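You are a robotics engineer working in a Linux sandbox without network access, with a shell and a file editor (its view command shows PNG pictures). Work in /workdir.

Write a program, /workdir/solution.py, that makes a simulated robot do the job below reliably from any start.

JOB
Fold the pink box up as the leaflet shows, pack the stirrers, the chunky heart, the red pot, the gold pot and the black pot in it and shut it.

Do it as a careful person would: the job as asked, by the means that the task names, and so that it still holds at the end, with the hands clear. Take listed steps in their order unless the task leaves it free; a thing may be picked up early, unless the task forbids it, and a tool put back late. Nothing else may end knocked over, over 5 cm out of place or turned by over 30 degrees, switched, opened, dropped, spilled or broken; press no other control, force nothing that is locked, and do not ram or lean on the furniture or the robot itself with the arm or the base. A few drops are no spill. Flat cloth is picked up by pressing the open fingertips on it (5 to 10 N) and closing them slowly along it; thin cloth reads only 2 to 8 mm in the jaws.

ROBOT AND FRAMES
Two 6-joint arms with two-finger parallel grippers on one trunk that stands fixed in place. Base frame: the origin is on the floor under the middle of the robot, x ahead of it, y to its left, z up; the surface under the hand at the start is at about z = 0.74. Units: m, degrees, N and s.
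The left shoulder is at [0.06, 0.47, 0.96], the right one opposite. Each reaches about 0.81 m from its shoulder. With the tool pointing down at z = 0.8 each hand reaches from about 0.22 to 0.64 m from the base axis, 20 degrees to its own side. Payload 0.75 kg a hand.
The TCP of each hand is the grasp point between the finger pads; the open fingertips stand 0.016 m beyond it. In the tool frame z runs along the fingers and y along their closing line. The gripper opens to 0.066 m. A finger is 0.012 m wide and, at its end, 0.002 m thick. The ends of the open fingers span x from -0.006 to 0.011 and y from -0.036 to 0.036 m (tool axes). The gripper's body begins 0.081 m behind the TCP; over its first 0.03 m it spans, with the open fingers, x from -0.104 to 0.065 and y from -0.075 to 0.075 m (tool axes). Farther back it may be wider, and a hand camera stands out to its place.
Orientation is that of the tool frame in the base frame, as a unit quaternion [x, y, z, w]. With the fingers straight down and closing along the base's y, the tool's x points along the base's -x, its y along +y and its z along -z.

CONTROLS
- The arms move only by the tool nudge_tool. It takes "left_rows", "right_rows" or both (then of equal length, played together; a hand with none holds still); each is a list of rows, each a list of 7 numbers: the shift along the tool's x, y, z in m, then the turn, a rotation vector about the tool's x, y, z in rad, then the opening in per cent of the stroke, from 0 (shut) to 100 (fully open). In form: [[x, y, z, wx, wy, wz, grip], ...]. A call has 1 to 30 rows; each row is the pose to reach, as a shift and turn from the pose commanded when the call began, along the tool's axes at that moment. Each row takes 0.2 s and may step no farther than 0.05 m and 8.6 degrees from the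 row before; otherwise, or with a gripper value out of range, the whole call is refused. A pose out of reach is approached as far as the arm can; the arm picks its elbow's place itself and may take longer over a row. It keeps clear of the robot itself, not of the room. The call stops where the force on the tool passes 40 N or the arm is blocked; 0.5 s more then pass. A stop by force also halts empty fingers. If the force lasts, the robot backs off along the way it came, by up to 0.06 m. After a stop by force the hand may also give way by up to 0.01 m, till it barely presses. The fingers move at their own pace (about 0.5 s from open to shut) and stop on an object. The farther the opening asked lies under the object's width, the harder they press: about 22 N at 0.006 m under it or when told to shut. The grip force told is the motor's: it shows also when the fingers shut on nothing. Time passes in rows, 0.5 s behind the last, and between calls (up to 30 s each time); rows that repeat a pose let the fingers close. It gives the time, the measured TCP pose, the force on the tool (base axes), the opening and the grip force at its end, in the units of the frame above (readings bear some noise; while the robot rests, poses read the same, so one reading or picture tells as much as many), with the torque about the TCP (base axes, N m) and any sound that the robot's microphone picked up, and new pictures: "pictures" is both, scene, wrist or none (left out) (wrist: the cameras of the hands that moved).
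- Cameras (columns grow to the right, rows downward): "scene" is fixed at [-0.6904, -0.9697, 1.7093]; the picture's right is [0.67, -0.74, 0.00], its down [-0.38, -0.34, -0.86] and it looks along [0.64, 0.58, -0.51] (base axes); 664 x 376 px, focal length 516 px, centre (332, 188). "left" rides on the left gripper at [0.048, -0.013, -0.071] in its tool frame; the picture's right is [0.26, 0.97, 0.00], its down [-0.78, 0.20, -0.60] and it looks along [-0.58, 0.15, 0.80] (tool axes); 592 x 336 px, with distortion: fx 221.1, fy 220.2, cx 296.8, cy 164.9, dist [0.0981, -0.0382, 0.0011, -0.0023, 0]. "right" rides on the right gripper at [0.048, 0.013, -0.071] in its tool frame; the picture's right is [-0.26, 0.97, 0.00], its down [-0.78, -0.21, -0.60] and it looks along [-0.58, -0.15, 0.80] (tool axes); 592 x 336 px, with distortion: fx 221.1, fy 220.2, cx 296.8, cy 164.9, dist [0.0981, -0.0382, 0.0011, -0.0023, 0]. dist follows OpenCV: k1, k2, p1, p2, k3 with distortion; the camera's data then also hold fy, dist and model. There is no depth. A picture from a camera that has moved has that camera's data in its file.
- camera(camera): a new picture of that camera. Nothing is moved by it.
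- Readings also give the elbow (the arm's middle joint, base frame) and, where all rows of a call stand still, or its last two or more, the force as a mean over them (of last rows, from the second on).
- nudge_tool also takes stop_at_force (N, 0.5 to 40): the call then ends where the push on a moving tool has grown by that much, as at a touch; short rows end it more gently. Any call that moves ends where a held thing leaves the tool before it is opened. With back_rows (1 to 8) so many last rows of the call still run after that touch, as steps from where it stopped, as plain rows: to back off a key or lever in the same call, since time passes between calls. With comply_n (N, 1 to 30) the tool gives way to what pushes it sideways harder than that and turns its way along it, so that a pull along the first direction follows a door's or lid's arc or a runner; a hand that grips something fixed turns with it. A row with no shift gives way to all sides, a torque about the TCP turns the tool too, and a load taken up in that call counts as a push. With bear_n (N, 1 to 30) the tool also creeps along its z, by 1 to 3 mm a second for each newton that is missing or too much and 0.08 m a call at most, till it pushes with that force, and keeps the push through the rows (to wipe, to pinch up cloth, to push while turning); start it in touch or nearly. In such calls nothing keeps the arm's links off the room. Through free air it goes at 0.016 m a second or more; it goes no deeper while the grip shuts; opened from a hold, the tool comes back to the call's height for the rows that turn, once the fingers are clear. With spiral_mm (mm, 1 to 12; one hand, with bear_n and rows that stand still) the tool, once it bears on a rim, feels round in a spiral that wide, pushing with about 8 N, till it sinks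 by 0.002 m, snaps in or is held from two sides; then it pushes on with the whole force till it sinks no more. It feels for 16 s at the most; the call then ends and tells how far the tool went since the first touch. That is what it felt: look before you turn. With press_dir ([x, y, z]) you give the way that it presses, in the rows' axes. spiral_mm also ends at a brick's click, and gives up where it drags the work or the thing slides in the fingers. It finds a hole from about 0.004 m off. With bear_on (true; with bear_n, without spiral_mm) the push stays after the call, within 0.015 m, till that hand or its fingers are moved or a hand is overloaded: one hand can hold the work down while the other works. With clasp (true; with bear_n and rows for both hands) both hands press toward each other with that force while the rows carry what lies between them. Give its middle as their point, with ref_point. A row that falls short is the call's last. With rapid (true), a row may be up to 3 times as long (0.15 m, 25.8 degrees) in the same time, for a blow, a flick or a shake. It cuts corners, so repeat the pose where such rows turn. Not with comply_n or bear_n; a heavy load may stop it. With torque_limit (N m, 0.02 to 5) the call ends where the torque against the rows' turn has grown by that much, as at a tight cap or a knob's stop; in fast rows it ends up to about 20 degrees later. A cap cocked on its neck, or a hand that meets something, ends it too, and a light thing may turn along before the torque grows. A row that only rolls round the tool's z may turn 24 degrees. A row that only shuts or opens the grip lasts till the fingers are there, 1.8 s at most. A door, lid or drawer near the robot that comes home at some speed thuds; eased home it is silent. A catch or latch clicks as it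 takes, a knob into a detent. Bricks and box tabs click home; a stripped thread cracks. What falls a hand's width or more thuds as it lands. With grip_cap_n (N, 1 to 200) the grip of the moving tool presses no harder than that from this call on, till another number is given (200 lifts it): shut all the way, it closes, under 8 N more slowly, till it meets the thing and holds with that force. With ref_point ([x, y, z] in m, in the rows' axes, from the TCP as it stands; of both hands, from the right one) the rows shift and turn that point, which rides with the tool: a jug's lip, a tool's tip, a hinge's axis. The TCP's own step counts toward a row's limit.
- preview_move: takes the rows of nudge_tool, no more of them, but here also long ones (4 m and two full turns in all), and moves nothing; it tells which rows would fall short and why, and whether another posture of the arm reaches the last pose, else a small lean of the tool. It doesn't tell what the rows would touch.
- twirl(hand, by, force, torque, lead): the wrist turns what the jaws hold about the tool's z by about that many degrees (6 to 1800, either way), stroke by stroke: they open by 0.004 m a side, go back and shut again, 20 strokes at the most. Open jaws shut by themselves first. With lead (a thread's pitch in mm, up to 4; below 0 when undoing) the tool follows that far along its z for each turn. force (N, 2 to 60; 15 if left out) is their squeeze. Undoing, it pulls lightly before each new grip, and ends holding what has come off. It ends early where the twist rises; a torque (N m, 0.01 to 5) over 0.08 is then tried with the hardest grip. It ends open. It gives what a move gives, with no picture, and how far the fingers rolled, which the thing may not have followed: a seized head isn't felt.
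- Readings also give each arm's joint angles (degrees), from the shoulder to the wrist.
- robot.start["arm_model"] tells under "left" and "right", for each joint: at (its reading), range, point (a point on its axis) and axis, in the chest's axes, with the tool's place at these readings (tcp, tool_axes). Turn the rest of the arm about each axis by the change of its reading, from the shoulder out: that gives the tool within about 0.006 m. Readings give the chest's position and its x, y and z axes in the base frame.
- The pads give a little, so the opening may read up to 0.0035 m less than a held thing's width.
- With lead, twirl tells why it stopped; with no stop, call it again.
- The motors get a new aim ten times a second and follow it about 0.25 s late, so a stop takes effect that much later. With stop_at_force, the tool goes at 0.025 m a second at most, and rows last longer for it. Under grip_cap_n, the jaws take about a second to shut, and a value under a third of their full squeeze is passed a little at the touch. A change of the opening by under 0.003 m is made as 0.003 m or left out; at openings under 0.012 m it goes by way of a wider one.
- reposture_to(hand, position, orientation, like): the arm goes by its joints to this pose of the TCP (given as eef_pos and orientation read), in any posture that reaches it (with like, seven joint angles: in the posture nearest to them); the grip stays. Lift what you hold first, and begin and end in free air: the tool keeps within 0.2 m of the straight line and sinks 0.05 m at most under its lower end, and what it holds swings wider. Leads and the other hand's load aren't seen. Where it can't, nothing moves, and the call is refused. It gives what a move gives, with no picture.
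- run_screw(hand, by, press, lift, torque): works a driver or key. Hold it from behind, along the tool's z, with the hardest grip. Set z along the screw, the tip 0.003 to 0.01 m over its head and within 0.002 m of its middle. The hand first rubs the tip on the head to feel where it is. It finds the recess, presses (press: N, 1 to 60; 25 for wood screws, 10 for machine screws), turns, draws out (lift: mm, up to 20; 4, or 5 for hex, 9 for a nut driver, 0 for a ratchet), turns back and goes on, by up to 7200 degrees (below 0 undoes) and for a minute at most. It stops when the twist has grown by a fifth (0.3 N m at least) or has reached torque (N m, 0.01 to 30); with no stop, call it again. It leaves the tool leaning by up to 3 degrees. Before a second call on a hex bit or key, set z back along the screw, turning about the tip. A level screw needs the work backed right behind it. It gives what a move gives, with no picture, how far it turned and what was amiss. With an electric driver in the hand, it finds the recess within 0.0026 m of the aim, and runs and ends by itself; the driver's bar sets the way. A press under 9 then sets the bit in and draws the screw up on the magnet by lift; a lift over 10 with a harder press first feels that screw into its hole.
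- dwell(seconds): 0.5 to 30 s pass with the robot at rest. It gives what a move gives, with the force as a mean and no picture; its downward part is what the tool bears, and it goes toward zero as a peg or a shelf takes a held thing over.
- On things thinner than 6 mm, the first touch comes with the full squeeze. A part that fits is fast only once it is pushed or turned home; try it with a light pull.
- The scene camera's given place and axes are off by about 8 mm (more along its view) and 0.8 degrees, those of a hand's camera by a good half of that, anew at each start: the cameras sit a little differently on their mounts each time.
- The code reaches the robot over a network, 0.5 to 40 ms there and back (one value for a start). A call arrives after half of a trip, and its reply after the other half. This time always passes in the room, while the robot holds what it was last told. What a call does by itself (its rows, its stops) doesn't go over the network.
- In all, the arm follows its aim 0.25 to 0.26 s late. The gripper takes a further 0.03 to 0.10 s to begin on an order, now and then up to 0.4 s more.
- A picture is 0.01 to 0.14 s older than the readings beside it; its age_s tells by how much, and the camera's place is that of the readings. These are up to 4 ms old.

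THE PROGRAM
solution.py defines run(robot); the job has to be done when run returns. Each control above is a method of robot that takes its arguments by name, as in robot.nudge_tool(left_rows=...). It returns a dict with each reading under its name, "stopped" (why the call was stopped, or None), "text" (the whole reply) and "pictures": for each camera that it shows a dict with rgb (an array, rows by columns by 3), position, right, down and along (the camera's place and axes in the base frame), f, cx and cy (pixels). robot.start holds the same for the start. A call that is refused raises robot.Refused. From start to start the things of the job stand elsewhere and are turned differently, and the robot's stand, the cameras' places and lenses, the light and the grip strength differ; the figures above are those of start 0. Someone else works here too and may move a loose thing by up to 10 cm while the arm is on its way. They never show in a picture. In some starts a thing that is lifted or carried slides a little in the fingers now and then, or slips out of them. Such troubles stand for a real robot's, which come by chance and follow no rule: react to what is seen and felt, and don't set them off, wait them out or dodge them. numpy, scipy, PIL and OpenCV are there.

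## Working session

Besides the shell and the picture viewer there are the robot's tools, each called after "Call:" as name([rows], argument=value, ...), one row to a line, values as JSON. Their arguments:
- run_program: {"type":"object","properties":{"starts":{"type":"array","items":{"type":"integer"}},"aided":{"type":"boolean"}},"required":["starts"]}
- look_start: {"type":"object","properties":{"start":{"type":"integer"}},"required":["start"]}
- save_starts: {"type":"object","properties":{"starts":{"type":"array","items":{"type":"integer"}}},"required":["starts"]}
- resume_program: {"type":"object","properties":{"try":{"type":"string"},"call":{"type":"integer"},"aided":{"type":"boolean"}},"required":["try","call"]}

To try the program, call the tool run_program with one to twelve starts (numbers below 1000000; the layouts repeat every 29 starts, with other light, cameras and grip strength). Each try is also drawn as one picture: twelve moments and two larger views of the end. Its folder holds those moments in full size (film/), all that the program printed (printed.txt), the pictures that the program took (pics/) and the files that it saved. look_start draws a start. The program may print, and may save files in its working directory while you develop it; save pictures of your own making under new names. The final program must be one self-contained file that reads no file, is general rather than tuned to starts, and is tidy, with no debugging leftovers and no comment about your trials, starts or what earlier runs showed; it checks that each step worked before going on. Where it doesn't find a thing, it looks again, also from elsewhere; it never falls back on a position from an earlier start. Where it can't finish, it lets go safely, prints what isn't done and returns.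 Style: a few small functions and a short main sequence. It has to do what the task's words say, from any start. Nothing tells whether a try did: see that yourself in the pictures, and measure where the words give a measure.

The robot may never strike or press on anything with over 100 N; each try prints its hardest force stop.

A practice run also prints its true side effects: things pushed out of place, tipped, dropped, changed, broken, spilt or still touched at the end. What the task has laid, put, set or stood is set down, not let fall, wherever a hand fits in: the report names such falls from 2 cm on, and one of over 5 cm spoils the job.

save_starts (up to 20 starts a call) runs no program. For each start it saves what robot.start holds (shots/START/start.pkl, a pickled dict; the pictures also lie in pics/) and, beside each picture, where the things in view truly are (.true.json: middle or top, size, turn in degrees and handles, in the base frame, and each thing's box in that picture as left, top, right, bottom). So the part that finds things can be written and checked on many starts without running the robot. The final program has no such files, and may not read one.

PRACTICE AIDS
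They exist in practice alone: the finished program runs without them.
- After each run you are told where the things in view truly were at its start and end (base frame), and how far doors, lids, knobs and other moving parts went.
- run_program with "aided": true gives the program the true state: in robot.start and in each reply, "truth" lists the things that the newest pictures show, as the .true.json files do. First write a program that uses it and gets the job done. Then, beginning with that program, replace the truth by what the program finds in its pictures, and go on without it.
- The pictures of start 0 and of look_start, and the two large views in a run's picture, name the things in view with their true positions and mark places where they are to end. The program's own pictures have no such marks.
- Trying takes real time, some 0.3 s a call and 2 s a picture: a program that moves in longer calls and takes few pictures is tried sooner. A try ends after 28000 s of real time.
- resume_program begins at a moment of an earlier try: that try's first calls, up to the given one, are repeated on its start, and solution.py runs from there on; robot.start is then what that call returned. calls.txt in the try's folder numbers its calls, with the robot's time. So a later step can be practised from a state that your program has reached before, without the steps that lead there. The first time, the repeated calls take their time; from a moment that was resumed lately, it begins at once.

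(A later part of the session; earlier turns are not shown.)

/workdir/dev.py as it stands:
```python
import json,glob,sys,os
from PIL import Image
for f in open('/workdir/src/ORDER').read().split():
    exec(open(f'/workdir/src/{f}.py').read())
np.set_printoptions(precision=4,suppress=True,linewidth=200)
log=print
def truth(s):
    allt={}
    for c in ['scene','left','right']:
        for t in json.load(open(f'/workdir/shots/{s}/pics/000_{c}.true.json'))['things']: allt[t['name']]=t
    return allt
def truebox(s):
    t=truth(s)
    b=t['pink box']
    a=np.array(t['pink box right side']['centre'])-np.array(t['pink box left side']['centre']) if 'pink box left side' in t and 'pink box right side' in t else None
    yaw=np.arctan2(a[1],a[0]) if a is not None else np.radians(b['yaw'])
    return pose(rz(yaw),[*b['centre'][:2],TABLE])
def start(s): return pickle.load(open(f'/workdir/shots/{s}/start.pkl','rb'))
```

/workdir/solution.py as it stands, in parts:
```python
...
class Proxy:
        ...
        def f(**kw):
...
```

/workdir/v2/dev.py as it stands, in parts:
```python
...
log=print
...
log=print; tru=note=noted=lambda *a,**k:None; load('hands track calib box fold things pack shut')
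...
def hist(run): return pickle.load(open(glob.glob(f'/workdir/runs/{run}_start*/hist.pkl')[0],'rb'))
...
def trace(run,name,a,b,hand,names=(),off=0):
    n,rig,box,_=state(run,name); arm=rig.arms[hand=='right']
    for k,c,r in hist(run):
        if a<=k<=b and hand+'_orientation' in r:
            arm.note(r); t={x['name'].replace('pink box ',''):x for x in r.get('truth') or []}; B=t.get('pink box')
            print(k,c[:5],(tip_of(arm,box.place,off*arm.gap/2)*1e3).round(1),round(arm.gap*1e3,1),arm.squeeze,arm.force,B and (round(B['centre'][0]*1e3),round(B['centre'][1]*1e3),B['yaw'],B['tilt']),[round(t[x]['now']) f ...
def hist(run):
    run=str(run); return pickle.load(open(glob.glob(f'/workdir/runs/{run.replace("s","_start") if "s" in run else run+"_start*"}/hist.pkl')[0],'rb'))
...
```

```bash
cd /workdir; cat v2/devrun.py v2/dev.py; cat last.sh sum.sh
```

```text
# ---------------------------------------------------------------- DEV
import os, traceback, time, pickle
LOGF = []
def log(*a):
    LOGF.append(" ".join(str(x) for x in a))
np.set_printoptions(precision=4, suppress=True, linewidth=200)
TRUTH = {}
class Proxy:
    def __init__(s, robot, n=0):
        s.robot, s.n, s.start, s.Refused, s.last, s.hist, s.short = robot, n, robot.start, robot.Refused, robot.start, [], 0
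    def __getattr__(s, name):
        def f(**kw):
            s.n += 1
            r = s.last = getattr(s.robot, name)(**kw)
            TRUTH.update({x["name"].replace("pink box ", ""): x for x in r.get("truth") or []})
            if r.get("stopped"): log("STOP", s.n, r["stopped"][:90])
            if "out of reach" in r["text"]:
                s.short += 1; log("SHORT", s.n, [l[:150] for l in r["text"].split("\n") if "out of reach" in l])
            if r.get("heard"): log("HEARD", s.n, r["heard"])
            s.hist.append((s.n, name, {k: v for k, v in r.items() if k != "pictures"}))
            return r
        return f
def short(n): return "".join(w[0] for w in n.split()).upper()
LAST = {}
def changes():
    out = []
    for k, x in sorted(TRUTH.items()):
        if "now" in x and abs(x["now"] - LAST.get(k, 0)) > 2.5:
            LAST[k] = x["now"]; out.append(f"{short(k)}={x['now']:.0f}")
    return " ".join(out)
def tru(rig, tag="", minor=False):
    b = TRUTH.get("pink box")
    log(f"[{rig.robot.n}]", tag, changes(), f"t{b['tilt']}" if b and b["tilt"] else "")
MIDS = {"pink box": (0, 0), "right side": (122.2, 0), "left side": (-122.2, 0), "front wall": (0, -112), "back wall": (0, 112), "lid": (0, 219), "inner wall": (0, -169), "wall top": (0, -141),
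        "right front ear": (122.9, -113), "left front ear": (-122.9, -113), "right back ear": (122.9, 113), "left back ear": (-122.9, 113)}
def true_box(rig):
    t = {x["name"].replace("pink box ", ""): x for x in rig.robot.last.get("truth") or []}
    b = t.get("pink box") or TRUTH.get("pink box")
    if b is None: return None
    ks = [k for k in MIDS if k in t and abs(t[k]["centre"][2] - 0.7412) < 0.002]
    if len(ks) < 3 or "lid" not in ks: return flat(*b["centre"][:2], np.radians(b["yaw"]))
    A = np.array([MIDS[k] for k in ks]) / 1e3; B = np.array([t[k]["centre"][:2] for k in ks])
    a, bb = (A - A.mean(0)) @ [1, 1j], (B - B.mean(0)) @ [1, 1j]
    yaw = np.angle((bb * a.conj()).sum())
    return flat(*(B.mean(0) - rz(yaw)[:2, :2] @ A.mean(0)), yaw)
SHOTS = []
def keep(rig, v, tag, **more):
    SHOTS.append(dict(tag=tag, n=rig.robot.n, pic=v.pic, cam=v.camera(), truth=dict(TRUTH), box=true_box(rig), tools=[(a.tool(), a.gap) for a in rig.arms], hand=v.arm.hand if v.arm else "scene", **more))
def note(box, view, fit, guesses):
    rig = box.rig
    keep(rig, view, "box", place=box.place, angles=dict(box.angles), guesses=guesses)
    T = true_box(rig)
    e = "" if T is None else ((planar(fit.place) - planar(T)) * [1e3, 1e3, 57.3]).round().astype(int)
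    bad = " ".join(f"{short(k)}:{a:.0f}/{TRUTH[k]['now']:.0f}" if k in TRUTH else f"{short(k)}:{a:.0f}" for k, a in fit.angles.items() if guesses and k in guesses[0] or k in TRUTH and abs(a - TRUTH[k]["now"]) > 6)
    changes()
    log(f"[{rig.robot.n}] #{len(SHOTS) - 1}{view.arm.hand[0] if view.arm else 's'} {fit.share:.2f}", (planar(fit.place) * [1e3, 1e3, 57.3]).round().astype(int), e, bad)
def noted(rig, view, thing, seen):
    keep(rig, view, "thing " + thing.name)
    out = []
    for t, (T, sc) in seen.items():
        x = TRUTH.get(t.name)
        if t is thing or sc > 0.66 and x and np.linalg.norm(T[:2, 3] - x["centre"][:2]) > 0.02:
            e = "" if x is None else (((T[:2, 3] - x["centre"][:2]) * 1e3).round().astype(int), x["tilt"])
            out.append(f"{t.name[:4]} {sc:.2f} {(T[:2, 3] * 1e3).round().astype(int)} {e}".replace("array", ""))
    log(f"[{rig.robot.n}] #{len(SHOTS) - 1}", *out)
def snapshot(rig, box, name):
    robot, rig.robot = rig.robot, None
    pickle.dump((robot.n, rig, box, TRUTH), open(f"state_{name}.pkl", "wb"))
    rig.robot = robot
    log("== SNAP", name, robot.n)
def run(robot):
    import sys, types
    mod = sys.modules.setdefault(Arm.__module__, types.ModuleType(Arm.__module__))
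    for k, v in list(globals().items()):
        if isinstance(v, type): setattr(mod, k, v)
    t0 = time.time()
    robot = Proxy(robot)
    try:
        names = [s.__name__ for s in STEPS]
        if RESUME:
            robot.n, rig, box, t = pickle.load(open(RESUME, "rb"))
            TRUTH.update(t); changes()
            rig.robot = robot
            for a in rig.arms: a.note(robot.start); a.unsure = True
            first = names.index(RESUME.split("state_")[1][:-4])
        else:
            rig, first = Rig(robot), 0
            box = Box(rig, calibrate(rig))
        for step in STEPS[first:]:
            snapshot(rig, box, step.__name__)
            if step.__name__ == UNTIL: break
            step(rig, box)
        print("ended")
    except Exception:
        log(traceback.format_exc()[-900:]); print(traceback.format_exc()[-200:])
    log("real", round(time.time() - t0), "cpu", round(time.process_time()))
    open("log.txt", "w").write("\n".join(LOGF) + "\n")
    pickle.dump(robot.hist, open("hist.pkl", "wb")); pickle.dump(SHOTS, open("shots.pkl", "wb"))
import json,glob,sys,os,time,pickle
from PIL import Image
def load(names):
    for f in names.split(): exec(compile(open(f'/workdir/v2/{f}.py').read(),f,'exec'),globals())
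load('base cam arm model')
np.set_printoptions(precision=4,suppress=True,linewidth=200)
log=print
def shots(run): return pickle.load(open(glob.glob(f'/workdir/runs/{run}_start*/shots.pkl')[0],'rb'))
def angles_of(s): return {k:v['now'] for k,v in s['truth'].items() if 'now' in v}
log=print; tru=note=noted=lambda *a,**k:None; load('hands track calib box fold things pack shut')
class FakeArm:
    def __init__(s,shot):
        tool,s.gap=shot['tools'][shot['hand']=='right']; s.mount=inv(tool)@shot['cam']; s.error=np.zeros(15); s.q=None
def view_of(s):
    v=View(s['pic'],None if s['hand']=='scene' else FakeArm(s)); v.camera=lambda: s['cam']; return v
def draw(v,T,angles,fit=None,k=1.5):
    Ts=frames(angles); o,p,al,ac,cut=visible_edges(Ts,T[:3,3],1/v.pic['f']); P=placed(Ts[o],p); ok=v.shows(T,P)
    im=cv2.resize(v.pic['rgb'],None,fx=k,fy=k,interpolation=cv2.INTER_CUBIC)
    for a in v.pixels(T,P[ok]): cv2.circle(im,tuple(((a+.5)*k-.5).round().astype(int)),1,(0,0,255),-1)
    if fit:
        for a,c in zip(fit.match.found,fit.close): cv2.circle(im,tuple(((a+.5)*k-.5).round().astype(int)),1,(0,255,0) if c else (255,255,0),-1)
    return im[::-1,::-1] if v.arm else im
def save(ims,cols=2):
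    h,w=max(i.shape[0] for i in ims),max(i.shape[1] for i in ims); M=np.zeros((h*((len(ims)+cols-1)//cols),w*min(cols,len(ims)),3),np.uint8)
    for i,im in enumerate(ims): M[h*(i//cols):h*(i//cols)+im.shape[0],w*(i%cols):w*(i%cols)+im.shape[1]]=im
    Image.fromarray(M).save('/workdir/tmp/m.png')
def truth(s):
    allt={}
    for c in ['scene','left','right']:
        for t in json.load(open(f'/workdir/shots/{s}/pics/000_{c}.true.json'))['things']: allt[t['name']]=t
    return allt
def truebox(s):
    t=truth(s); b=t['pink box']
    a=np.array(t['pink box right side']['centre'])-np.array(t['pink box left side']['centre']) if 'pink box left side' in t and 'pink box right side' in t else None
    return flat(*b['centre'][:2],np.arctan2(a[1],a[0]) if a is not None else np.radians(b['yaw']))
def start(s): return pickle.load(open(f'/workdir/shots/{s}/start.pkl','rb'))
def err(A,B): return ((planar(A)-planar(B))*[1e3,1e3,57.3]).round().astype(int)
def balls(hand,T,gap=0.0):
    b=[(0.004,s*(gap/2+0.002+0.2*d),0.016-d,0.005+0.22*d) for s in(-1,1) for d in np.arange(0,0.09,0.015)]
    b+=[(0,y,-0.1,0.022) for y in np.linspace(-0.055,0.055,6)]+[(x,y,-0.1,0.024) for x in(-0.04,-0.08) for y in (-0.012,0.012)]+[(0.05,0,-0.085,0.025)]
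    b+=[(0,0,z,0.035) for z in(-0.13,-0.16,-0.2)]
    b=np.array(b); P=np.c_[apply(T,b[:,:3]),b[:,3]]
    q=ik(hand,T)
    if q is None: return None
    e=shoulder(hand)+rz(SIGN[hand]*q[0])@ry(q[1]+UPPER_LEAN)[:,2]*UPPER; w=T[:3,3]-HAND*T[:3,2]
    return np.r_[P,[[*(w+(e-w)*t),0.035] for t in np.linspace(0,1,10)]]
def clear(TL,TR,gl=0.0,gr=0.0):
    a,b=balls('left',TL,gl),balls('right',TR,gr)
    if a is None or b is None: return np.nan
    return round(1e3*(np.linalg.norm(a[:,None,:3]-b[None,:,:3],axis=2)-a[:,None,3]-b[None,:,3]).min())
def Q(hand,T):
    q=ik(hand,T); return None if q is None else np.degrees(q).round()
def hist(run): return pickle.load(open(glob.glob(f'/workdir/runs/{run}_start*/hist.pkl')[0],'rb'))
def state(run,name):
    sys.modules['<run_path>']=sys.modules['__main__']
    return pickle.load(open(glob.glob(f'/workdir/runs/{run}_start*/state_{name}.pkl')[0],'rb'))
def trace(run,name,a,b,hand,names=(),off=0):
    n,rig,box,_=state(run,name); arm=rig.arms[hand=='right']
    for k,c,r in hist(run):
        if a<=k<=b and hand+'_orientation' in r:
            arm.note(r); t={x['name'].replace('pink box ',''):x for x in r.get('truth') or []}; B=t.get('pink box')
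            print(k,c[:5],(tip_of(arm,box.place,off*arm.gap/2)*1e3).round(1),round(arm.gap*1e3,1),arm.squeeze,arm.force,B and (round(B['centre'][0]*1e3),round(B['centre'][1]*1e3),B['yaw'],B['tilt']),[round(t[x]['now']) for x in names if x in t])
def hist(run):
    run=str(run); return pickle.load(open(glob.glob(f'/workdir/runs/{run.replace("s","_start") if "s" in run else run+"_start*"}/hist.pkl')[0],'rb'))
def rdir(run): return glob.glob(f'/workdir/runs/{run.replace("s","_start") if "s" in run else run+"_start*"}')[0]
def shots(run): return pickle.load(open(rdir(run)+'/shots.pkl','rb'))
def state(run,name):
    sys.modules['<run_path>']=sys.modules['__main__']
    return pickle.load(open(rdir(run)+f'/state_{name}.pkl','rb'))
cd /workdir; D=$(ls -d runs/*_start* | tail -1); echo $D; cut -c1-170 $D/log.txt | grep -v "^ *[~^]*$"
#!/bin/bash
for d in $(ls -d /workdir/runs/*_start* | tail -$1); do echo "--- $(basename $d): $(grep SNAP $d/log.txt | awk '{printf "%s@%s ", $3, $4}') $(tail -1 $d/log.txt)"; grep -E "^(SHORT|STOP)" $d/log.txt | cut -c1-110 | head -${2:-4}; grep -E "Trouble|Error" $d/log.txt | tail -1; done
```

```bash
cd /workdir; cut -c1-170 runs/068_start1/log.txt | sed -n 1,200p
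```

```text
sight right 98 0.89 0.14
sight right 98 0.83 0.14
sight right 98 0.81 0.18
sight right 98 0.74 0.18
sight right 98 0.7 0.25
sight left 97 0.84 0.25
sight left 98 0.72 0.25
sight left 98 0.81 0.27
sight left 98 0.82 0.29
sight left 98 0.76 0.32
sight right 98 0.65 0.33
== SNAP raise_sides 28
[30] #0r 0.81 [336 -98 198] [ 0 -2  0] LS:0/0
[35]    seat floor 4.1 gap 58.9/59.3 2.8  
[40]    stroke 36 0.1 LS=11 
[45] #1r 0.81 [334 -98 197] [ 1 -2  0] LS:12/11
[50]    seat floor 3.1 gap 60.2/58.9 8.4  
[57]    stroke 44 3.7 LS=65 
[62] #2r 0.81 [ 331 -100  197] [ 0 -2  0] LS:36/36
[67]    seat floor 2.9 gap 56.0/58.0 2.1  
[69]    over 113 0.0 LS=111 
[74] #3r 0.82 [ 328 -102  197] [ 0 -2  0] LS:64/64
[79]    seat floor 3.1 gap 56.6/58.0 0.6  
[81]    over 127 0.0 LS=134 
[86] #4r 0.82 [ 327 -103  197] [ 1 -2  0] LS:80/80
[88] #5r 0.82 [ 327 -103  197] [ 1 -2  0] 
[96] #6r 0.83 [ 382 -198  179] [ 0 -2  0] 
[98] #7r 0.86 [ 381 -198  179] [-1 -2  0] RS:1/0
SHORT 102 ["right hand out of reach, approached as far as the arm can: row 1 (row 1: the arm would meet the robot's body; short by 0.005 m and 1.0 degrees)"]
[103]    seat floor 3.1 gap 57.6/59.3 0.0  
[110]    stroke 44 3.8 RS=52 
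[116] #8r 0.87 [ 383 -196  179] [-1 -2  0] RS:27/27
[121]    seat floor 2.8 gap 52.2/54.5 0.0  
STOP 127 stopped in row 3 (right hand): the held thing left the tool; the commanded pose is now the
[127]    stroke 44 0.5 RS=92 
[133] #9r 0.87 [ 398 -194  179] [-1 -1  0] RS:46/46
[138]    seat floor 2.6 gap 55.7/58.0 0.2  
[140]    over 127 0.0 RS=128 
[145] #10r 0.88 [ 405 -192  178] [-1 -2  0] RS:76/76
[147] #11r 0.88 [ 405 -192  178] [-1 -2  0] 
[155] #12r 0.88 [ 361 -201  180] [ 0 -2  0] 
== SNAP fold_ears 155
[157] #13r 0.87 [ 361 -201  179] [ 0 -2  0] 
[173] #14r 0.88 [ 363 -203  180] [ 0 -2  0] LBE:86/86
[185] #15r 0.87 [ 365 -202  181] [ 0 -2  0] LFE:86/87
[189] #16r 0.87 [ 365 -202  181] [ 0 -2  0] 
[204] #17r 0.82 [ 363 -203  180] [ 1 -2  0] RFE:90/87
[216] #18r 0.81 [ 361 -202  180] [ 0 -2  0] RBE:87/88
== SNAP raise_front 219
[221] #19r 0.85 [ 357 -202  180] [-4 -2  0] WT:1/-0
[226]    seat floor 2.7 gap 58.2/58.4 6.0  
[232]    stroke 36 5.3 IW=14 WT=27 
[237] #20r 0.86 [ 358 -205  181] [-4 -2  0] WT:13/10
[243] #21l 0.89 [ 358 -204  181] [-5 -2  0] 
[245]    under [-0.0016 -0.1886  0.0032]  
[248]    front held FW=94 LFE=116 RFE=106 
[254] #22r 0.83 [ 360 -204  180] [-4 -1  0] FW:54/53
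== SNAP roll_inner 254
[256] #23r 0.81 [ 363 -205  180] [-1 -2  0] 
[264] #24r 0.83 [377 -75 180] [-1 -1  0] 
[271] #25l 0.74 [375 -75 180] [-3 -1  0] RS:87/86
[273]    roll (-14, 94) [-16.  94.] 0.0598 0.0 [-7.2  9.5  1.1] FW=75 WT=13 
[274]    roll (33, 76) [32. 80.] 0.0598 0.0 [-9.9 13.6  5.4] FW=91 IW=14 LFE=97 RFE=103 WT=36 
[275]    roll (34, 50) [33. 49.] 0.0458 2.2 [-0.7  1.5  9.3] FW=88 IW=81 LFE=89 RFE=89 WT=29 
[276]    roll (33, 33) [35. 39.] 0.0419 2.5 [-3.2  4.4 12.3] FW=90 IW=95 LFE=92 LS=83 
[277]    roll (33, 33) [35. 34.] 0.0422 3.4 [ 4.  -4.7 13.1] IW=101 
STOP 278 stopped in row 17 (left hand): the held thing left the tool; the commanded pose is now the
[278]    roll (15, 13) [19. 12.] 0.0186 1.8 [-1.5  1.2  0.8] IW=121 LS=87 WT=46 
[280]    pinched 0.0083 [-0.0294 -0.08    0.018 ] WT=59 t2
[289]    press 12 [ 0.0752 -0.0836  0.0595] [ 1.5  4.3 16.1]  t6
[290]    press 22 [ 0.0752 -0.0825  0.0595] [-0.4 -2.5 22.1]  t6
[291]    press 30 [ 0.0755 -0.0816  0.0584] [ 2.8  3.5 30.5] IW=113 WT=67 t6
[292]    loose 0.0109 9.7 IW=106 
[293]    loose 0.0115 2.1  
[297]    press 12 [ 0.0741 -0.0835  0.058 ] [ 3.1  4.6 15.4] IW=112 
[298]    press 22 [ 0.0743 -0.0831  0.0577] [ 3.7  6.  23.7]  
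[299]    press 33 [ 0.0746 -0.0826  0.0571] [ 5.6 10.5 29. ] WT=70 
HEARD 300 click, click
[300]    loose 0.0086 27.1 IW=96 RS=89 WT=84 
[301]    loose 0.0106 0.1 IW=90 WT=90 
[302]    free [ 4.4  7.5 30.2]  
[310] #26r 0.65 [383 -76 181] [-2  0  0] LS:83/90 RS:78/90 RFE:83/90 WT:96/91 FW:89/89 IW:93/88
== SNAP crease_lid 310
[312] #27r 0.77 [385 -79 181] [ 0 -3  0] RFE:83/90 LLW:-0/0
[317]    seat floor 2.5 gap 51.8/51.8 6.4  
[320]    stroke 20 0.0  
[325] #28r 0.81 [384 -80 181] [ 1 -2  0] RFE:83/90 LLW:0/1
[330]    seat floor 2.8 gap 53.1/51.8 10.9  
[334]    stroke 28 0.0 LLW=10 
[339] #29r 0.79 [384 -79 180] [ 0 -2  0] RFE:83/90 LLW:10/10
[344]    seat floor 2.8 gap 52.5/51.2 10.0  
[351]    stroke 44 5.8 LLW=60 
[356] #30r 0.79 [380 -78 179] [ 1 -2  0] RFE:83/90 LLW:35/33
[361]    seat floor 2.6 gap 57.3/58.0 3.5  
[363]    over 129 0.1 LLW=141 
[368] #31r 0.80 [378 -79 179] [ 1 -2  0] RFE:83/90 LLW:85/84
[373]    seat floor 2.3 gap 44.2/43.9 6.0 LLW=89 
[375]    over 152 0.0 LLW=160 
[380] #32r 0.80 [377 -81 179] [ 1 -3  0] RFE:83/90 LLW:97/97
[382] #33r 0.84 [376 -79 179] [ 0 -1  0] RFE:83/90
[390] #34r 0.85 [385 -80 180] [-1 -2  0] RFE:83/90
[392] #35r 0.85 [386 -80 180] [ 0 -2  0] RFE:83/90 RLW:0/1
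[397]    seat floor 2.5 gap 51.8/51.8 0.1  
[401]    stroke 28 0.1 RLW=7 
[406] #36r 0.85 [389 -78 180] [-1 -2  0] RFE:83/90 RLW:7/7
[411]    seat floor 2.4 gap 51.2/51.5 0.1  
[418]    stroke 44 4.5 RLW=59 
[423] #37r 0.85 [392 -76 180] [-1 -2  0] RFE:83/90 RLW:32/32
[428]    seat floor 2.4 gap 55.7/58.0 0.2  
[430]    over 127 0.0 RLW=131 
[435] #38r 0.84 [401 -72 182] [-1 -2  0] RFE:83/90 RLW:78/77
[440]    seat floor 2.6 gap 46.4/49.2 0.1  
[442]    over 152 0.0 RLW=159 
[447] #39r 0.83 [408 -70 182] [-1 -2  0] RFE:83/90 RLW:95/95
[449] #40r 0.82 [409 -69 182] [ 0 -1  0] RFE:83/90 LF:0/0
[454]    seat floor 3.3 gap 53.8/52.6 0.0  
[461]    stroke 44 4.2 LF=52 
[466] #41r 0.82 [409 -66 182] [ 0 -2  0] RFE:83/90 LF:26/26
[471]    seat floor 3.3 gap 47.4/48.1 0.0  
[478]    stroke 44 5.3 LF=84 
[483] #42r 0.83 [410 -64 182] [ 0 -1  0] RFE:83/90 LF:48/48
[488]    seat floor 3.2 gap 56.3/58.0 0.0  
[490]    over 103 0.0 LF=102 
[495] #43r 0.83 [412 -61 183] [ 0 -2  0] RFE:83/90 LF:59/59
[497] #44r 0.87 [412 -59 182] [0 0 0] RFE:83/90
[505] #45r 0.87 [375 -71 181] [-1 -1  0] RFE:83/90
== SNAP raise_back 505
[507] #46r 0.85 [376 -72 181] [ 0 -2  0] RFE:83/90
[517]    back held RLW=91 
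[524] #47l 0.62 [373 -70 181] [-2 -2  1] RLW:96/90 BW:36/36
== SNAP pack 524
[527] #48 stir 0.66 [512 102] (([ 1, -3]), 0)
[529] #49 red  0.23 [492 267] (([-41,  15]), 0)
[531] #50 red  0.93 [534 248] (([ 1, -4]), 0)
[533] #51 blac 0.23 [495 265] (([  60, -103]), 0)
[535] #52 blac 0.37 [709 147] (([ 274, -221]), 0)
[537] #53 blac 0.89 [435 366] (([ 0, -2]), 0)
[539] #54l 0.67 [374 -70 181] [-1 -2  1] RLW:96/90
[541] #55 stir 0.74 [511 101] (([ 0, -4]), 0)
[543] #56 stir 0.72 [512 101] (([ 1, -4]), 0)
[546]    gripped 0.0189  
[550]    put 0.0189 [-2.   3.6  4.1]  
[554] #57l 0.68 [373 -70 181] [-2 -2  1] RLW:96/90
[556] #58 stir 0.78 [322 -65] (([-2, -4]), 0)
[558] #59l 0.66 [373 -70 181] [-2 -2  1] RLW:96/90
[560] #60 chun 0.88 [313 184] (([-1,  0]), 0)
[562] #61 chun 0.91 [314 183] (([ 0, -1]), 0)
[565]    gripped 0.0467  
[569]    put 0.0467 [-10.1  13.1   4.7]  
[573] #62l 0.67 [373 -70 181] [-2 -2  1] RLW:96/90
[575] #63 chun 0.88 [ 419 -108] (([-2, -6]), 0)
[577] #64l 0.67 [373 -69 181] [-2 -1  1] RLW:96/90
[579] #65 red  0.93 [534 247] (([ 1, -5]), 0)
[581] #66 red  0.94 [534 247] (([ 1, -5]), 0)
[584]    gripped 0.0333  
[588]    put 0.0333 [-3.6  8.5  3.7]  
[592] #67l 0.69 [373 -69 181] [-2 -1  1] RLW:96/90
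[594] #68 red  0.91 [ 359 -119] (([-3, -4]), 0)
[596] #69l 0.68 [373 -69 181] [-2 -1  1] RLW:96/90
[598] #70 gold 0.91 [433 298] (([ 0, -3]), 0)
[600] #71 gold 0.94 [433 298] (([ 0, -3]), 0)
[603]    gripped 0.0326  
[607]    put 0.0326 [-1.2  1.2  2.4]  
[611] #72l 0.68 [373 -69 181] [-2 -1  1] RLW:96/90
[613] #73 gold 0.86 [418 -29] (([ 0, -5]), 0)
[615] #74l 0.68 [373 -69 181] [-2 -1  1] RLW:96/90
[617] #75 blac 0.81 [437 365] (([ 2, -3]), 0)
[619] #76 blac 0.90 [437 365] (([ 2, -3]), 0)
[622]    gripped 0.0326  
[627]    put 0.0326 [-1.4  2.3  4.1]  
[631] #77l 0.66 [373 -69 181] [-2 -1  1] RLW:96/90
[633] #78 blac 0.85 [371 -69] (([ 0, -6]), 0)
== SNAP shut 634
[636] #79r 0.82 [374 -71 180] [-1 -3  0] BW:36/36 L:-1/-0
[638] #80l 0.67 [373 -69 181] [-2 -1  1] 
[649] #81l 0.70 [374 -64 180] [-1  1  0] LBE:84/90 RFE:84/90 LF:60/59 BW:90/90 L:60/60
[652]    flap pushed [-0.0013 -0.0769  0.1041] LF=82 
[653]    lid down [-0.0066 -0.0743  0.0605] L=74 LF=92 
[657] #82l 0.73 [375 -68 180] [-1  1  0] LBE:84/90 RFE:83/90 LF:59/60 BW:90/90 L:80/79
flap tip -0.10254591175351555 0.04811697686527574
[660] #83l 0.68 [374 -67 180] [-1  1  0] RFE:83/90 LF:62/60 BW:87/88 L:69/68
[663]    flap pushed [-0.0013 -0.0818  0.089 ] BW=85 L=72 LF=73 
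[664]    lid down [-0.0042 -0.0698  0.0601] L=84 LF=94 
[668] #84l 0.70 [375 -68 180] [-1  0  0] RFE:82/90 LF:96/92 BW:87/87 L:84/85
flap tip -0.07377101187976853 0.03213490111618761
[672]    lid pressed [ 0.0024 -0.0662  0.0483] BW=88 L=95 LF=85 
[678] #85l 0.73 [375 -66 180] [-1  1  0] RFE:83/90 LF:92/85 BW:90/88 L:90/95
== SNAP end 680
real 621 cpu 86
```

```bash
cd /workdir; sed -n '/SNAP roll_inner/,$p' runs/068_start20/log.txt | cut -c1-170 | head -120; cat tmp/k1.py
```

```text
== SNAP roll_inner 279
[281] #25r 0.88 [ 359 -203  181] [-1  3  1] 
[289] #26r 0.87 [377 -73 180] [-3  3  1] 
[296] #27l 0.80 [378 -73 180] [-1  2  1] RS:88/86
[298]    roll (-14, 94) [-16.  95.] 0.06 0.0 [-9.2 10.4  0.7] FW=75 IW=3 WT=16 
[299]    roll (33, 76) [31. 80.] 0.0597 0.1 [-11.   12.5   4.4] FW=91 IW=12 LFE=97 RFE=95 WT=41 
[300]    roll (34, 50) [32. 45.] 0.0453 2.4 [-4.6  4.5  6.9] FW=87 IW=76 LFE=89 LS=83 RFE=89 
[301]    roll (33, 33) [32. 30.] 0.0405 1.4 [-7.1  6.9  9.1] IW=97 
STOP 302 stopped in row 17 (left hand): the held thing left the tool; the commanded pose is now the
[302]    roll (15, 13) [15. 10.] 0.0165 5.5 [ 10.2 -14.2   1.2] FW=90 IW=122 LS=88 WT=47 
[304]    pinched 0.0081 [-0.0306 -0.0819  0.015 ] WT=59 t2
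SHORT 308 ['right hand out of reach, approached as far as the arm can: row 26 (row 26: the arm would meet the other arm; short by 0.004 m and 5.0 degrees)']
SHORT 310 ['right hand out of reach, approached as far as the arm can: row 1 (row 1: the arm would meet the other arm; short by 0.014 m and 7.0 degrees)']
SHORT 311 ['right hand out of reach, approached as far as the arm can: row 1 (row 1: the arm would meet the other arm; short by 0.013 m and 3.0 degrees)']
SHORT 312 ['right hand out of reach, approached as far as the arm can: row 1 (row 1: the arm would meet the other arm; short by 0.011 m and 7.0 degrees)']
[312]    press 12 [ 0.0818 -0.0567  0.1054] [-3.7 -9.3  2.3]  t3
SHORT 313 ['right hand out of reach, approached as far as the arm can: row 1 (row 1: the arm would meet the other arm; short by 0.017 m and 7.0 degrees)']
[313]    press 22 [ 0.0818 -0.0568  0.1054] [-3.9 -8.   0.8]  t3
[314]    press 30 [ 0.0772 -0.0659  0.0353] [-0.4 -7.5 14.3] IW=120 t6
[315]    loose 0.0102 4.7  t6
[316]    loose 0.0123 3.5 WT=55 t6
[320]    press 12 [ 0.0789 -0.0859  0.0551] [1.6 4.3 6.5] WT=60 t6
[321]    press 22 [ 0.0797 -0.085   0.0546] [-0.1 -1.5 14.8]  t6
[322]    press 33 [ 0.0797 -0.0846  0.0544] [ 2.6  2.8 24.2]  t6
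[323]    loose 0.009 8.4  t6
[324]    loose 0.012 3.1 WT=54 t5
[328]    press 12 [ 0.0799 -0.0851  0.053 ] [0.6 1.4 3.4] WT=60 t6
[329]    press 22 [ 0.081  -0.0835  0.0501] [ 2.5  6.4 10.5]  t6
[330]    press 36 [ 0.0811 -0.0825  0.0497] [ 2.9  5.8 22.6]  t6
STOP 331 stopped in row 2 (right hand): the force on the tool passed its limit at 40 N (the reading
[331]    loose 0.0132 6.2 WT=56 t2
[332]    loose 0.012 5.9  t2
[341] #28r 0.88 [384 -79 183] [-4  3  1] RS:77/76 LS:80/80 WT:41/34 FW:51/52 IW:65/71
[343] #29r 0.83 [386 -79 183] [-2  4  1] WT:41/34
[351] #30r 0.82 [377 -74 180] [-3  3  1] WT:41/34
[358] #31l 0.64 [378 -74 180] [0 2 1] RS:88/86 WT:41/34
[360]    roll (44, 72) [40. 73.] 0.0591 0.8 [-9.8 12.5  3.9] FW=79 IW=67 LFE=92 
[361]    roll (34, 50) [33. 49.] 0.0468 3.7 [-5.4  6.8  8.8] FW=76 IW=83 LS=87 RFE=91 
STOP 362 stopped in row 6 (left hand): the held thing left the tool; the commanded pose is now the 
[362]    roll (33, 33) [30. 24.] 0.0399 0.4 [-0.6 -0.6  0.3] FW=87 IW=102 WT=41 
[363]    roll (15, 13) [16. 21.] 0.0171 2.6 [-12.7  18.4   1.5] FW=90 IW=118 WT=48 t1
[365]    pinched 0.0081 [-0.0339 -0.0812  0.0211] WT=59 t1
SHORT 369 ['right hand out of reach, approached as far as the arm can: row 25 (row 25: the arm would meet the other arm; short by 0.004 m and 5.0 degrees)']
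SHORT 371 ['right hand out of reach, approached as far as the arm can: row 1 (row 1: the arm would meet the other arm; short by 0.014 m and 7.0 degrees)']
SHORT 372 ['right hand out of reach, approached as far as the arm can: row 1 (row 1: the arm would meet the other arm; short by 0.012 m and 3.0 degrees)']
SHORT 373 ['right hand out of reach, approached as far as the arm can: row 1 (row 1: the arm would meet the other arm; short by 0.011 m and 7.0 degrees)']
[373]    press 12 [ 0.0821 -0.0529  0.1054] [-3.7 -7.   1.1]  t1
SHORT 374 ['right hand out of reach, approached as far as the arm can: row 1 (row 1: the arm would meet the other arm; short by 0.017 m and 7.0 degrees)']
[374]    press 22 [ 0.0821 -0.053   0.1054] [-2.3 -5.8  0.9]  t1
[375]    press 30 [ 0.0755 -0.063   0.0328] [ 0.1 -5.4 10.9]  t2
[376]    loose 0.0093 9.2  t2
[377]    loose 0.0117 4.4 WT=54 t2
[381]    press 12 [ 0.0773 -0.084   0.0538] [1.2 1.7 5.1] WT=59 t2
[382]    press 22 [ 0.079  -0.0837  0.0534] [ 0.6  1.4 13.4]  t2
[383]    press 33 [ 0.079  -0.0833  0.0532] [ 3.4  8.  23. ]  t2
[384]    loose 0.0102 4.6 WT=56 t2
[385]    loose 0.012 5.1 IW=121 WT=52 
[389]    press 12 [ 0.0786 -0.0838  0.0535] [1.5 1.8 5.8] WT=59 t1
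[390]    press 22 [ 0.0786 -0.0833  0.0531] [ 1.   1.8 14.6]  t1
[391]    press 36 [ 0.0789 -0.0827  0.053 ] [ 2.   4.1 24. ]  t1
[392]    loose 0.0081 23.9  
[393]    loose 0.0114 2.4 WT=54 
[402] #32r 0.87 [375 -77 182] [-4  4  1] RS:77/76 LS:80/80 WT:40/34 FW:51/52 IW:66/72
[404] #33r 0.83 [376 -78 182] [-3  3  1] WT:41/34
[411] #34l 0.62 [378 -77 182] [-1  3  1] RS:87/86 WT:40/34
[413]    roll (44, 72) [41. 73.] 0.06 1.5 [-10.4  13.4   3.4] FW=80 IW=68 LFE=93 RFE=88 
[414]    roll (34, 50) [32. 50.] 0.0468 5.9 [-3.8  5.2 10.8] FW=74 IW=85 LFE=89 LS=87 WT=31 
STOP 415 stopped in row 6 (left hand): the held thing left the tool; the commanded pose is now the 
[415]    roll (33, 33) [29. 24.] 0.0396 0.2 [ 1.1 -1.1  0.4] FW=86 IW=103 WT=41 
STOP 416 stopped in row 17 (left hand): the held thing left the tool; the commanded pose is now the
[416]    roll (15, 13) [17. 19.] 0.0174 2.2 [ 10.4 -12.4  -0.8] FW=90 IW=118 WT=48 
[418]    pinched 0.0081 [-0.0334 -0.0816  0.0208] WT=59 t1
SHORT 422 ['right hand out of reach, approached as far as the arm can: row 26 (row 26: the arm would meet the other arm; short by 0.003 m and 4.0 degrees)']
SHORT 424 ['right hand out of reach, approached as far as the arm can: row 1 (row 1: the arm would meet the other arm; short by 0.013 m and 7.0 degrees)']
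SHORT 425 ['right hand out of reach, approached as far as the arm can: row 1 (row 1: the arm would meet the other arm; short by 0.01 m and 3.0 degrees)']
SHORT 426 ['right hand out of reach, approached as far as the arm can: row 1 (row 1: the arm would meet the other arm; short by 0.009 m and 7.0 degrees)']
[426]    press 12 [ 0.0812 -0.0588  0.1044] [-3.3 -9.2  1.2]  t1
SHORT 427 ['right hand out of reach, approached as far as the arm can: row 1 (row 1: the arm would meet the other arm; short by 0.018 m and 7.0 degrees)']
[427]    press 22 [ 0.0813 -0.0589  0.1045] [-3.7 -8.   0.3]  t1
[428]    press 30 [ 0.0775 -0.064   0.0356] [ 0.5 -1.8 13.7]  t3
[429]    loose 0.0108 8.6 IW=122 WT=54 t2
[430]    loose 0.0123 4.1  t2
[434]    press 12 [ 0.0784 -0.0832  0.0543] [-0.6 -2.1  5.8] WT=59 t3
[435]    press 22 [ 0.079  -0.0832  0.0538] [ 0.7  2.1 15.4]  t3
[436]    press 33 [ 0.079  -0.0826  0.0537] [ 1.5  2.9 22.9]  t3
[437]    loose 0.0102 4.4 WT=56 t1
[438]    loose 0.0117 5.6 WT=52 
[442]    press 12 [ 0.0795 -0.0839  0.0537] [-1.  -1.3  4.6] WT=59 t1
[443]    press 22 [ 0.0793 -0.0833  0.0533] [ 0.1  1.3 14.1]  
[444]    press 36 [ 0.0794 -0.0823  0.0532] [ 3.2  4.7 23. ]  t1
[445]    loose 0.0093 9.7 WT=56 
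[446]    loose 0.0117 2.3 WT=53 
[455] #35r 0.89 [374 -81 184] [-5  3  1] RS:77/76 LS:80/80 WT:41/34 FW:51/52 IW:66/72
Traceback (most recent call last):
  File "solution.py", line 1373, in run
    step(rig, box)
    ~~~~^^^^^^^^^^
  File "solution.py", line 983, in roll_inner
    raise Trouble("the inner wall's tabs do not click home")
<run_path>.Trouble: the inner wall's tabs do not click home

real 391 cpu 34
exec(open('v2/dev.py').read())
def clear2(TL,TR,gl=0.0,gr=0.0):
    a,b=balls('left',TL,gl),balls('right',TR,gr)
    if a is None or b is None: return None
    D=np.linalg.norm(a[:,None,:3]-b[None,:,:3],axis=2)-a[:,None,3]-b[None,:,3]; i,j=np.unravel_index(D.argmin(),D.shape)
    return round(1e3*D.min()),int(i),int(j)
for run,ks in (('068s20',(308,310,312,314,320,322)),('068s1',(284,286,289,291))):
    for k,c,r in hist(run):
        if k in ks: print(run,k,clear2(read_pose(r,'left'),read_pose(r,'right'),r['left_finger_gap'],0))
F=flat(0.376,-0.075,np.pi)
for xl in (-0.03,-0.05):
  L=hand_at(F,[xl,-0.083,0.013],-Z,-Y)
  print(xl,Q('left',L))
  for x in (0.075,):
    for ly,lx in ((15,22),(25,22),(25,12),(30,0),(0,25)):
        for nm,cl in (('X',X),('-X',-X),('Y',Y),('-Y',-Y),('X+Y',X+Y),('X-Y',X-Y),('-X+Y',Y-X),('-X-Y',-X-Y)):
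            Ts=[hand_at(F,[x,-0.082,h],slant(-Y,ly)+slant(-X,lx)+Z,cl) for h in (0.08,0.055,0.03)]
            cs=[clear2(L,T) for T in Ts]; B=balls('right',Ts[-1]); 
            plat=np.min(np.hypot(np.maximum(B[:,0]-0.17,0),np.maximum(B[:,2]-0.833,0))-B[:,3])
            if min(c[0] for c in cs)>22 or nm=='X' and ly==15: print('  ',x,ly,lx,nm,cs,round(plat*1e3),Q('right',Ts[1]))
```

```bash
cd /workdir; cat > b2.sh <<'EOF'
#!/bin/bash
# usage: [EXP=file] b2.sh [until-step|-] [RUN(068s20 or 068) step]
cd /workdir
R=""; if [ -n "$2" ]; then case $2 in *s*) R=/workdir/runs/${2/s/_start};; *) R=$(ls -d /workdir/runs/$2_start*);; esac; fi
{ for f in base cam arm model hands track calib box fold $(cat v2/MORE 2>/dev/null) devrun $EXP steps; do cat v2/$f.py; done; echo "UNTIL='$1'"; if [ -n "$R" ]; then echo "RESUME='$R/state_$3.pkl'"; grep "SNAP $3" $R/log.txt >&2; else echo "RESUME=None"; fi; } > solution.py
python3 -m py_compile solution.py
EOF
cat > tmp/t1.py <<'EOF'
exec(open('v2/dev.py').read())
for k,c,r in hist('068s20'):
    if k in (302,): print(r['text'][:900])
trace('068s20','roll_inner',297,306,'left',('front wall','wall top','inner wall','left side','right side','left front ear','right front ear'))
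trace('068s1','roll_inner',272,303,'left',('front wall','wall top','inner wall','left side','right side','left front ear','right front ear'))
EOF
python3 tmp/t1.py
```

```text
time: 636.9
left_eef_pos: [0.4074, -0.0033, 0.7691]
left_orientation: [-0.004, 1.0, -0.023, -0.004]
left_contact_force: [10.2, -14.2, 1.2]
left_wrist_torque: [0.14, 0.21, -0.04]
left_finger_gap: 0.0165
left_gripper_force: 5.5
left_joint angles: [53.0, 61.5, 0.0, 44.4, 2.2, 72.2, 52.8]
left_elbow: [0.2361, 0.237, 1.051]
right_eef_pos: [0.282, -0.1258, 0.7782]
right_orientation: [0.704, 0.707, 0.06, -0.039]
right_contact_force: [-0.6, -1.4, 0.4]
right_wrist_torque: [0.11, 0.02, -0.01]
right_finger_gap: 0.0018
right_gripper_force: 33.3
right_joint angles: [55.7, 26.3, 0.0, 112.8, 5.7, 33.4, 140.8]
right_elbow: [0.1648, -0.3161, 1.2032]
left joints allow a turn about the tool's z of: [220.0, -120.0]
chest position: [-0.0002, 0.0002, 0.96]
chest axes: [[1.0, 0.0, 0.0001], [0.0, 1.0, -0.0001], [-0.0001, 0.0001, 1.0]]
stops so far: 1, the hardest at 40 N
stopped in row 17 (left hand): the held 
297 nudge [ -51.5 -335.9  126.9] 60.0 0.0 [-9.5  5.8  0.9] (379, -75, 179.0, 0) [50, 13, 1, 86, 87, 87]
298 nudge [ -52.2 -258.9   80.8] 60.0 0.0 [-9.2 10.4  0.7] (379, -75, 179.0, 0) [75, 16, 3, 80, 86, 87, 88]
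299 nudge [ -53.4 -211.9   65.8] 59.7 0.1 [-11.   12.5   4.4] (379, -75, 179.0, 0) [91, 41, 12, 80, 86, 97, 95]
300 nudge [ -52.2 -204.8   34.4] 45.3 2.4 [-4.6  4.5  6.9] (379, -75, 179.0, 0) [87, 42, 76, 83, 86, 89, 89]
301 nudge [ -50.3 -202.9   21.2] 40.5 1.4 [-7.1  6.9  9.1] (379, -75, 179.0, 0) [88, 40, 97, 84, 86, 90, 89]
302 nudge [ -48.8 -209.4    9.1] 16.5 5.5 [ 10.2 -14.2   1.2] (379, -76, 179.0, 0) [90, 47, 122, 88, 87, 90, 90]
303 nudge [ -51.4 -211.5   12.4] 8.1 32.9 [  9.8 -13.8  -9.1] (381, -78, 178.0, 2) [91, 57, 122, 88, 88, 90, 90]
304 dwell [ -51.9 -211.6   13.9] 8.1 33.1 [  8.6 -11.7  -8. ] (381, -78, 178.0, 2) [90, 59, 121, 88, 88, 90, 90]
305 nudge [ -52.8 -210.3   18.1] 8.1 33.2 [ 7.6 -9.  -6.4] (383, -79, 178.0, 2) [90, 59, 120, 88, 88, 90, 90]
306 nudge [ -53.  -210.2   18.5] 8.1 32.7 [ 6.1 -8.2 -5.7] (383, -80, 179.0, 2) [90, 59, 120, 88, 88, 90, 90]
272 nudge [ -47.2 -334.3  128.9] 60.2 0.0 [-7.9  3.8  0.7] (378, -74, 180.0, 0) [52, 12, 1, 86, 87, 87]
273 nudge [ -49.5 -258.6   82. ] 59.8 0.0 [-7.2  9.5  1.1] (378, -74, 180.0, 0) [75, 13, 2, 78, 86, 87, 88]
274 nudge [ -49.9 -210.1   68.6] 59.8 0.0 [-9.9 13.6  5.4] (378, -74, 180.0, 0) [91, 36, 14, 78, 86, 97, 103]
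275 nudge [ -49.7 -202.4   40.7] 45.8 2.2 [-0.7  1.5  9.3] (378, -74, 180.0, 0) [88, 29, 81, 81, 86, 89, 89]
276 nudge [ -49.1 -198.9   32.3] 41.9 2.5 [-3.2  4.4 12.3] (378, -74, 180.0, 0) [90, 28, 95, 83, 86, 92, 91]
277 nudge [ -48.4 -200.    27. ] 42.2 3.4 [ 4.  -4.7 13.1] (378, -74, 180.0, 0) [90, 30, 101, 83, 86, 92, 91]
278 nudge [ -43.8 -205.7   13.2] 18.6 1.8 [-1.5  1.2  0.8] (377, -74, 180.0, 0) [90, 46, 121, 87, 87, 90, 90]
279 nudge [ -45.8 -208.2   18.3] 8.3 26.6 [ 13.8 -19.8  -7.8] (379, -75, 179.0, 2) [90, 58, 122, 88, 88, 90, 90]
280 dwell [ -46.2 -208.5   19. ] 8.3 27.3 [ 10.3 -16.8  -7.1] (379, -75, 179.0, 2) [90, 59, 120, 88, 88, 90, 90]
281 nudge [ -49.9 -209.7   21.5] 8.3 26.5 [  9.  -12.6  -5.2] (383, -74, 180.0, 3) [90, 59, 120, 88, 88, 90, 90]
282 nudge [ -50.1 -209.7   21.9] 8.3 27.2 [  8.1 -12.8  -5.2] (383, -74, 180.0, 3) [90, 60, 120, 88, 88, 90, 90]
283 repos [ -50.2 -209.7   22. ] 8.3 26.8 [  8.8 -12.4  -5.5] (383, -74, 180.0, 3) [90, 60, 120, 88, 88, 90, 90]
284 nudge [ -50.7 -209.6   23.4] 8.3 26.8 [  7.8 -10.7  -4.7] (384, -74, 180.0, 3) [90, 60, 120, 88, 88, 90, 90]
285 nudge [ -50.8 -209.6   23.7] 8.3 26.9 [ 7.6 -9.9 -3. ] (385, -74, 180.0, 3) [90, 60, 120, 88, 88, 90, 90]
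286 nudge [ -51.3 -208.9   26. ] 8.6 12.2 [ 6.4 -9.4 -3.4] (385, -75, 180.0, 3) [90, 60, 120, 88, 88, 90, 90]
287 nudge [ -51.9 -208.9   26.1] 8.6 11.7 [ 6.6 -7.6 -5. ] (386, -75, 180.0, 4) [90, 60, 120, 88, 88, 90, 90]
288 nudge [ -52.5 -209.4   26. ] 8.6 12.3 [ 6.5 -7.8 -3.9] (387, -75, 180.0, 6) [90, 60, 120, 88, 88, 90, 90]
289 nudge [ -52.4 -209.4   26.1] 8.6 12.1 [ 5.5 -7.2 -3.7] (387, -75, 180.0, 6) [90, 60, 119, 88, 88, 90, 90]
290 nudge [ -52.3 -209.2   26.2] 8.6 12.3 [ 4.4 -8.5 -4.1] (387, -75, 180.0, 6) [90, 61, 118, 88, 88, 90, 90]
291 nudge [ -52.1 -208.8   26.2] 8.6 11.3 [  9.  -12.6  -4.5] (387, -75, 180.0, 6) [90, 67, 113, 88, 88, 90, 90]
292 nudge [ -51.  -208.3   27.9] 10.9 9.7 [-2.9  2.6  0. ] (387, -75, -179.0, 0) [90, 69, 106, 88, 88, 90, 90]
293 nudge [ -53.  -208.4   27.2] 11.5 2.1 [  9.2 -12.1  -0.2] (387, -75, -179.0, 0) [90, 69, 106, 88, 88, 90, 90]
294 nudge [ -53.  -208.5   27.4] 10.9 10.1 [  9.3 -12.6  -0.3] (387, -75, -179.0, 0) [90, 69, 106, 88, 88, 90, 90]
295 nudge [ -52.8 -209.5   27.5] 8.6 17.4 [0.  0.5 0.7] (386, -75, -180.0, 0) [90, 68, 112, 88, 88, 90, 90]
296 nudge [ -52.9 -209.4   27.7] 8.6 17.6 [ 0.5 -0.2 -0.2] (386, -75, -180.0, 0) [90, 68, 112, 88, 88, 90, 90]
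297 nudge [ -53.1 -209.5   27.7] 8.6 18.0 [-0.3  1.1  0. ] (386, -75, -180.0, 0) [90, 68, 112, 88, 88, 90, 90]
298 nudge [ -53.  -209.1   27.9] 8.6 17.6 [-0.3  0.2  0.3] (386, -75, -180.0, 0) [90, 68, 112, 88, 88, 90, 90]
299 nudge [ -52.7 -209.    27.9] 8.6 17.3 [-0.8 -0.9 -0.3] (386, -75, -180.0, 0) [90, 70, 110, 88, 88, 90, 90]
300 nudge [ -52.5 -208.2   28.3] 8.6 27.1 [-0.8  0.3 -3.7] (386, -76, -179.0, 0) [90, 84, 96, 89, 89, 90, 90]
301 nudge [ -53.1 -208.    28.5] 10.6 0.1 [ 10.3 -15.8  -2.9] (386, -76, -179.0, 0) [91, 90, 90, 89, 89, 90, 90]
302 nudge [ -52.2 -209.2   29.8] 19.5 0.1 [-6.5  8.  -1.7] (386, -76, -179.0, 0) [91, 92, 88, 90, 90, 90, 90]
303 nudge [ -52.4 -208.4   30.2] 19.5 0.0 [ 2.2 -3.7 -0.3] (385, -76, -179.0, 0) [89, 91, 88, 90, 90, 90, 90]
```

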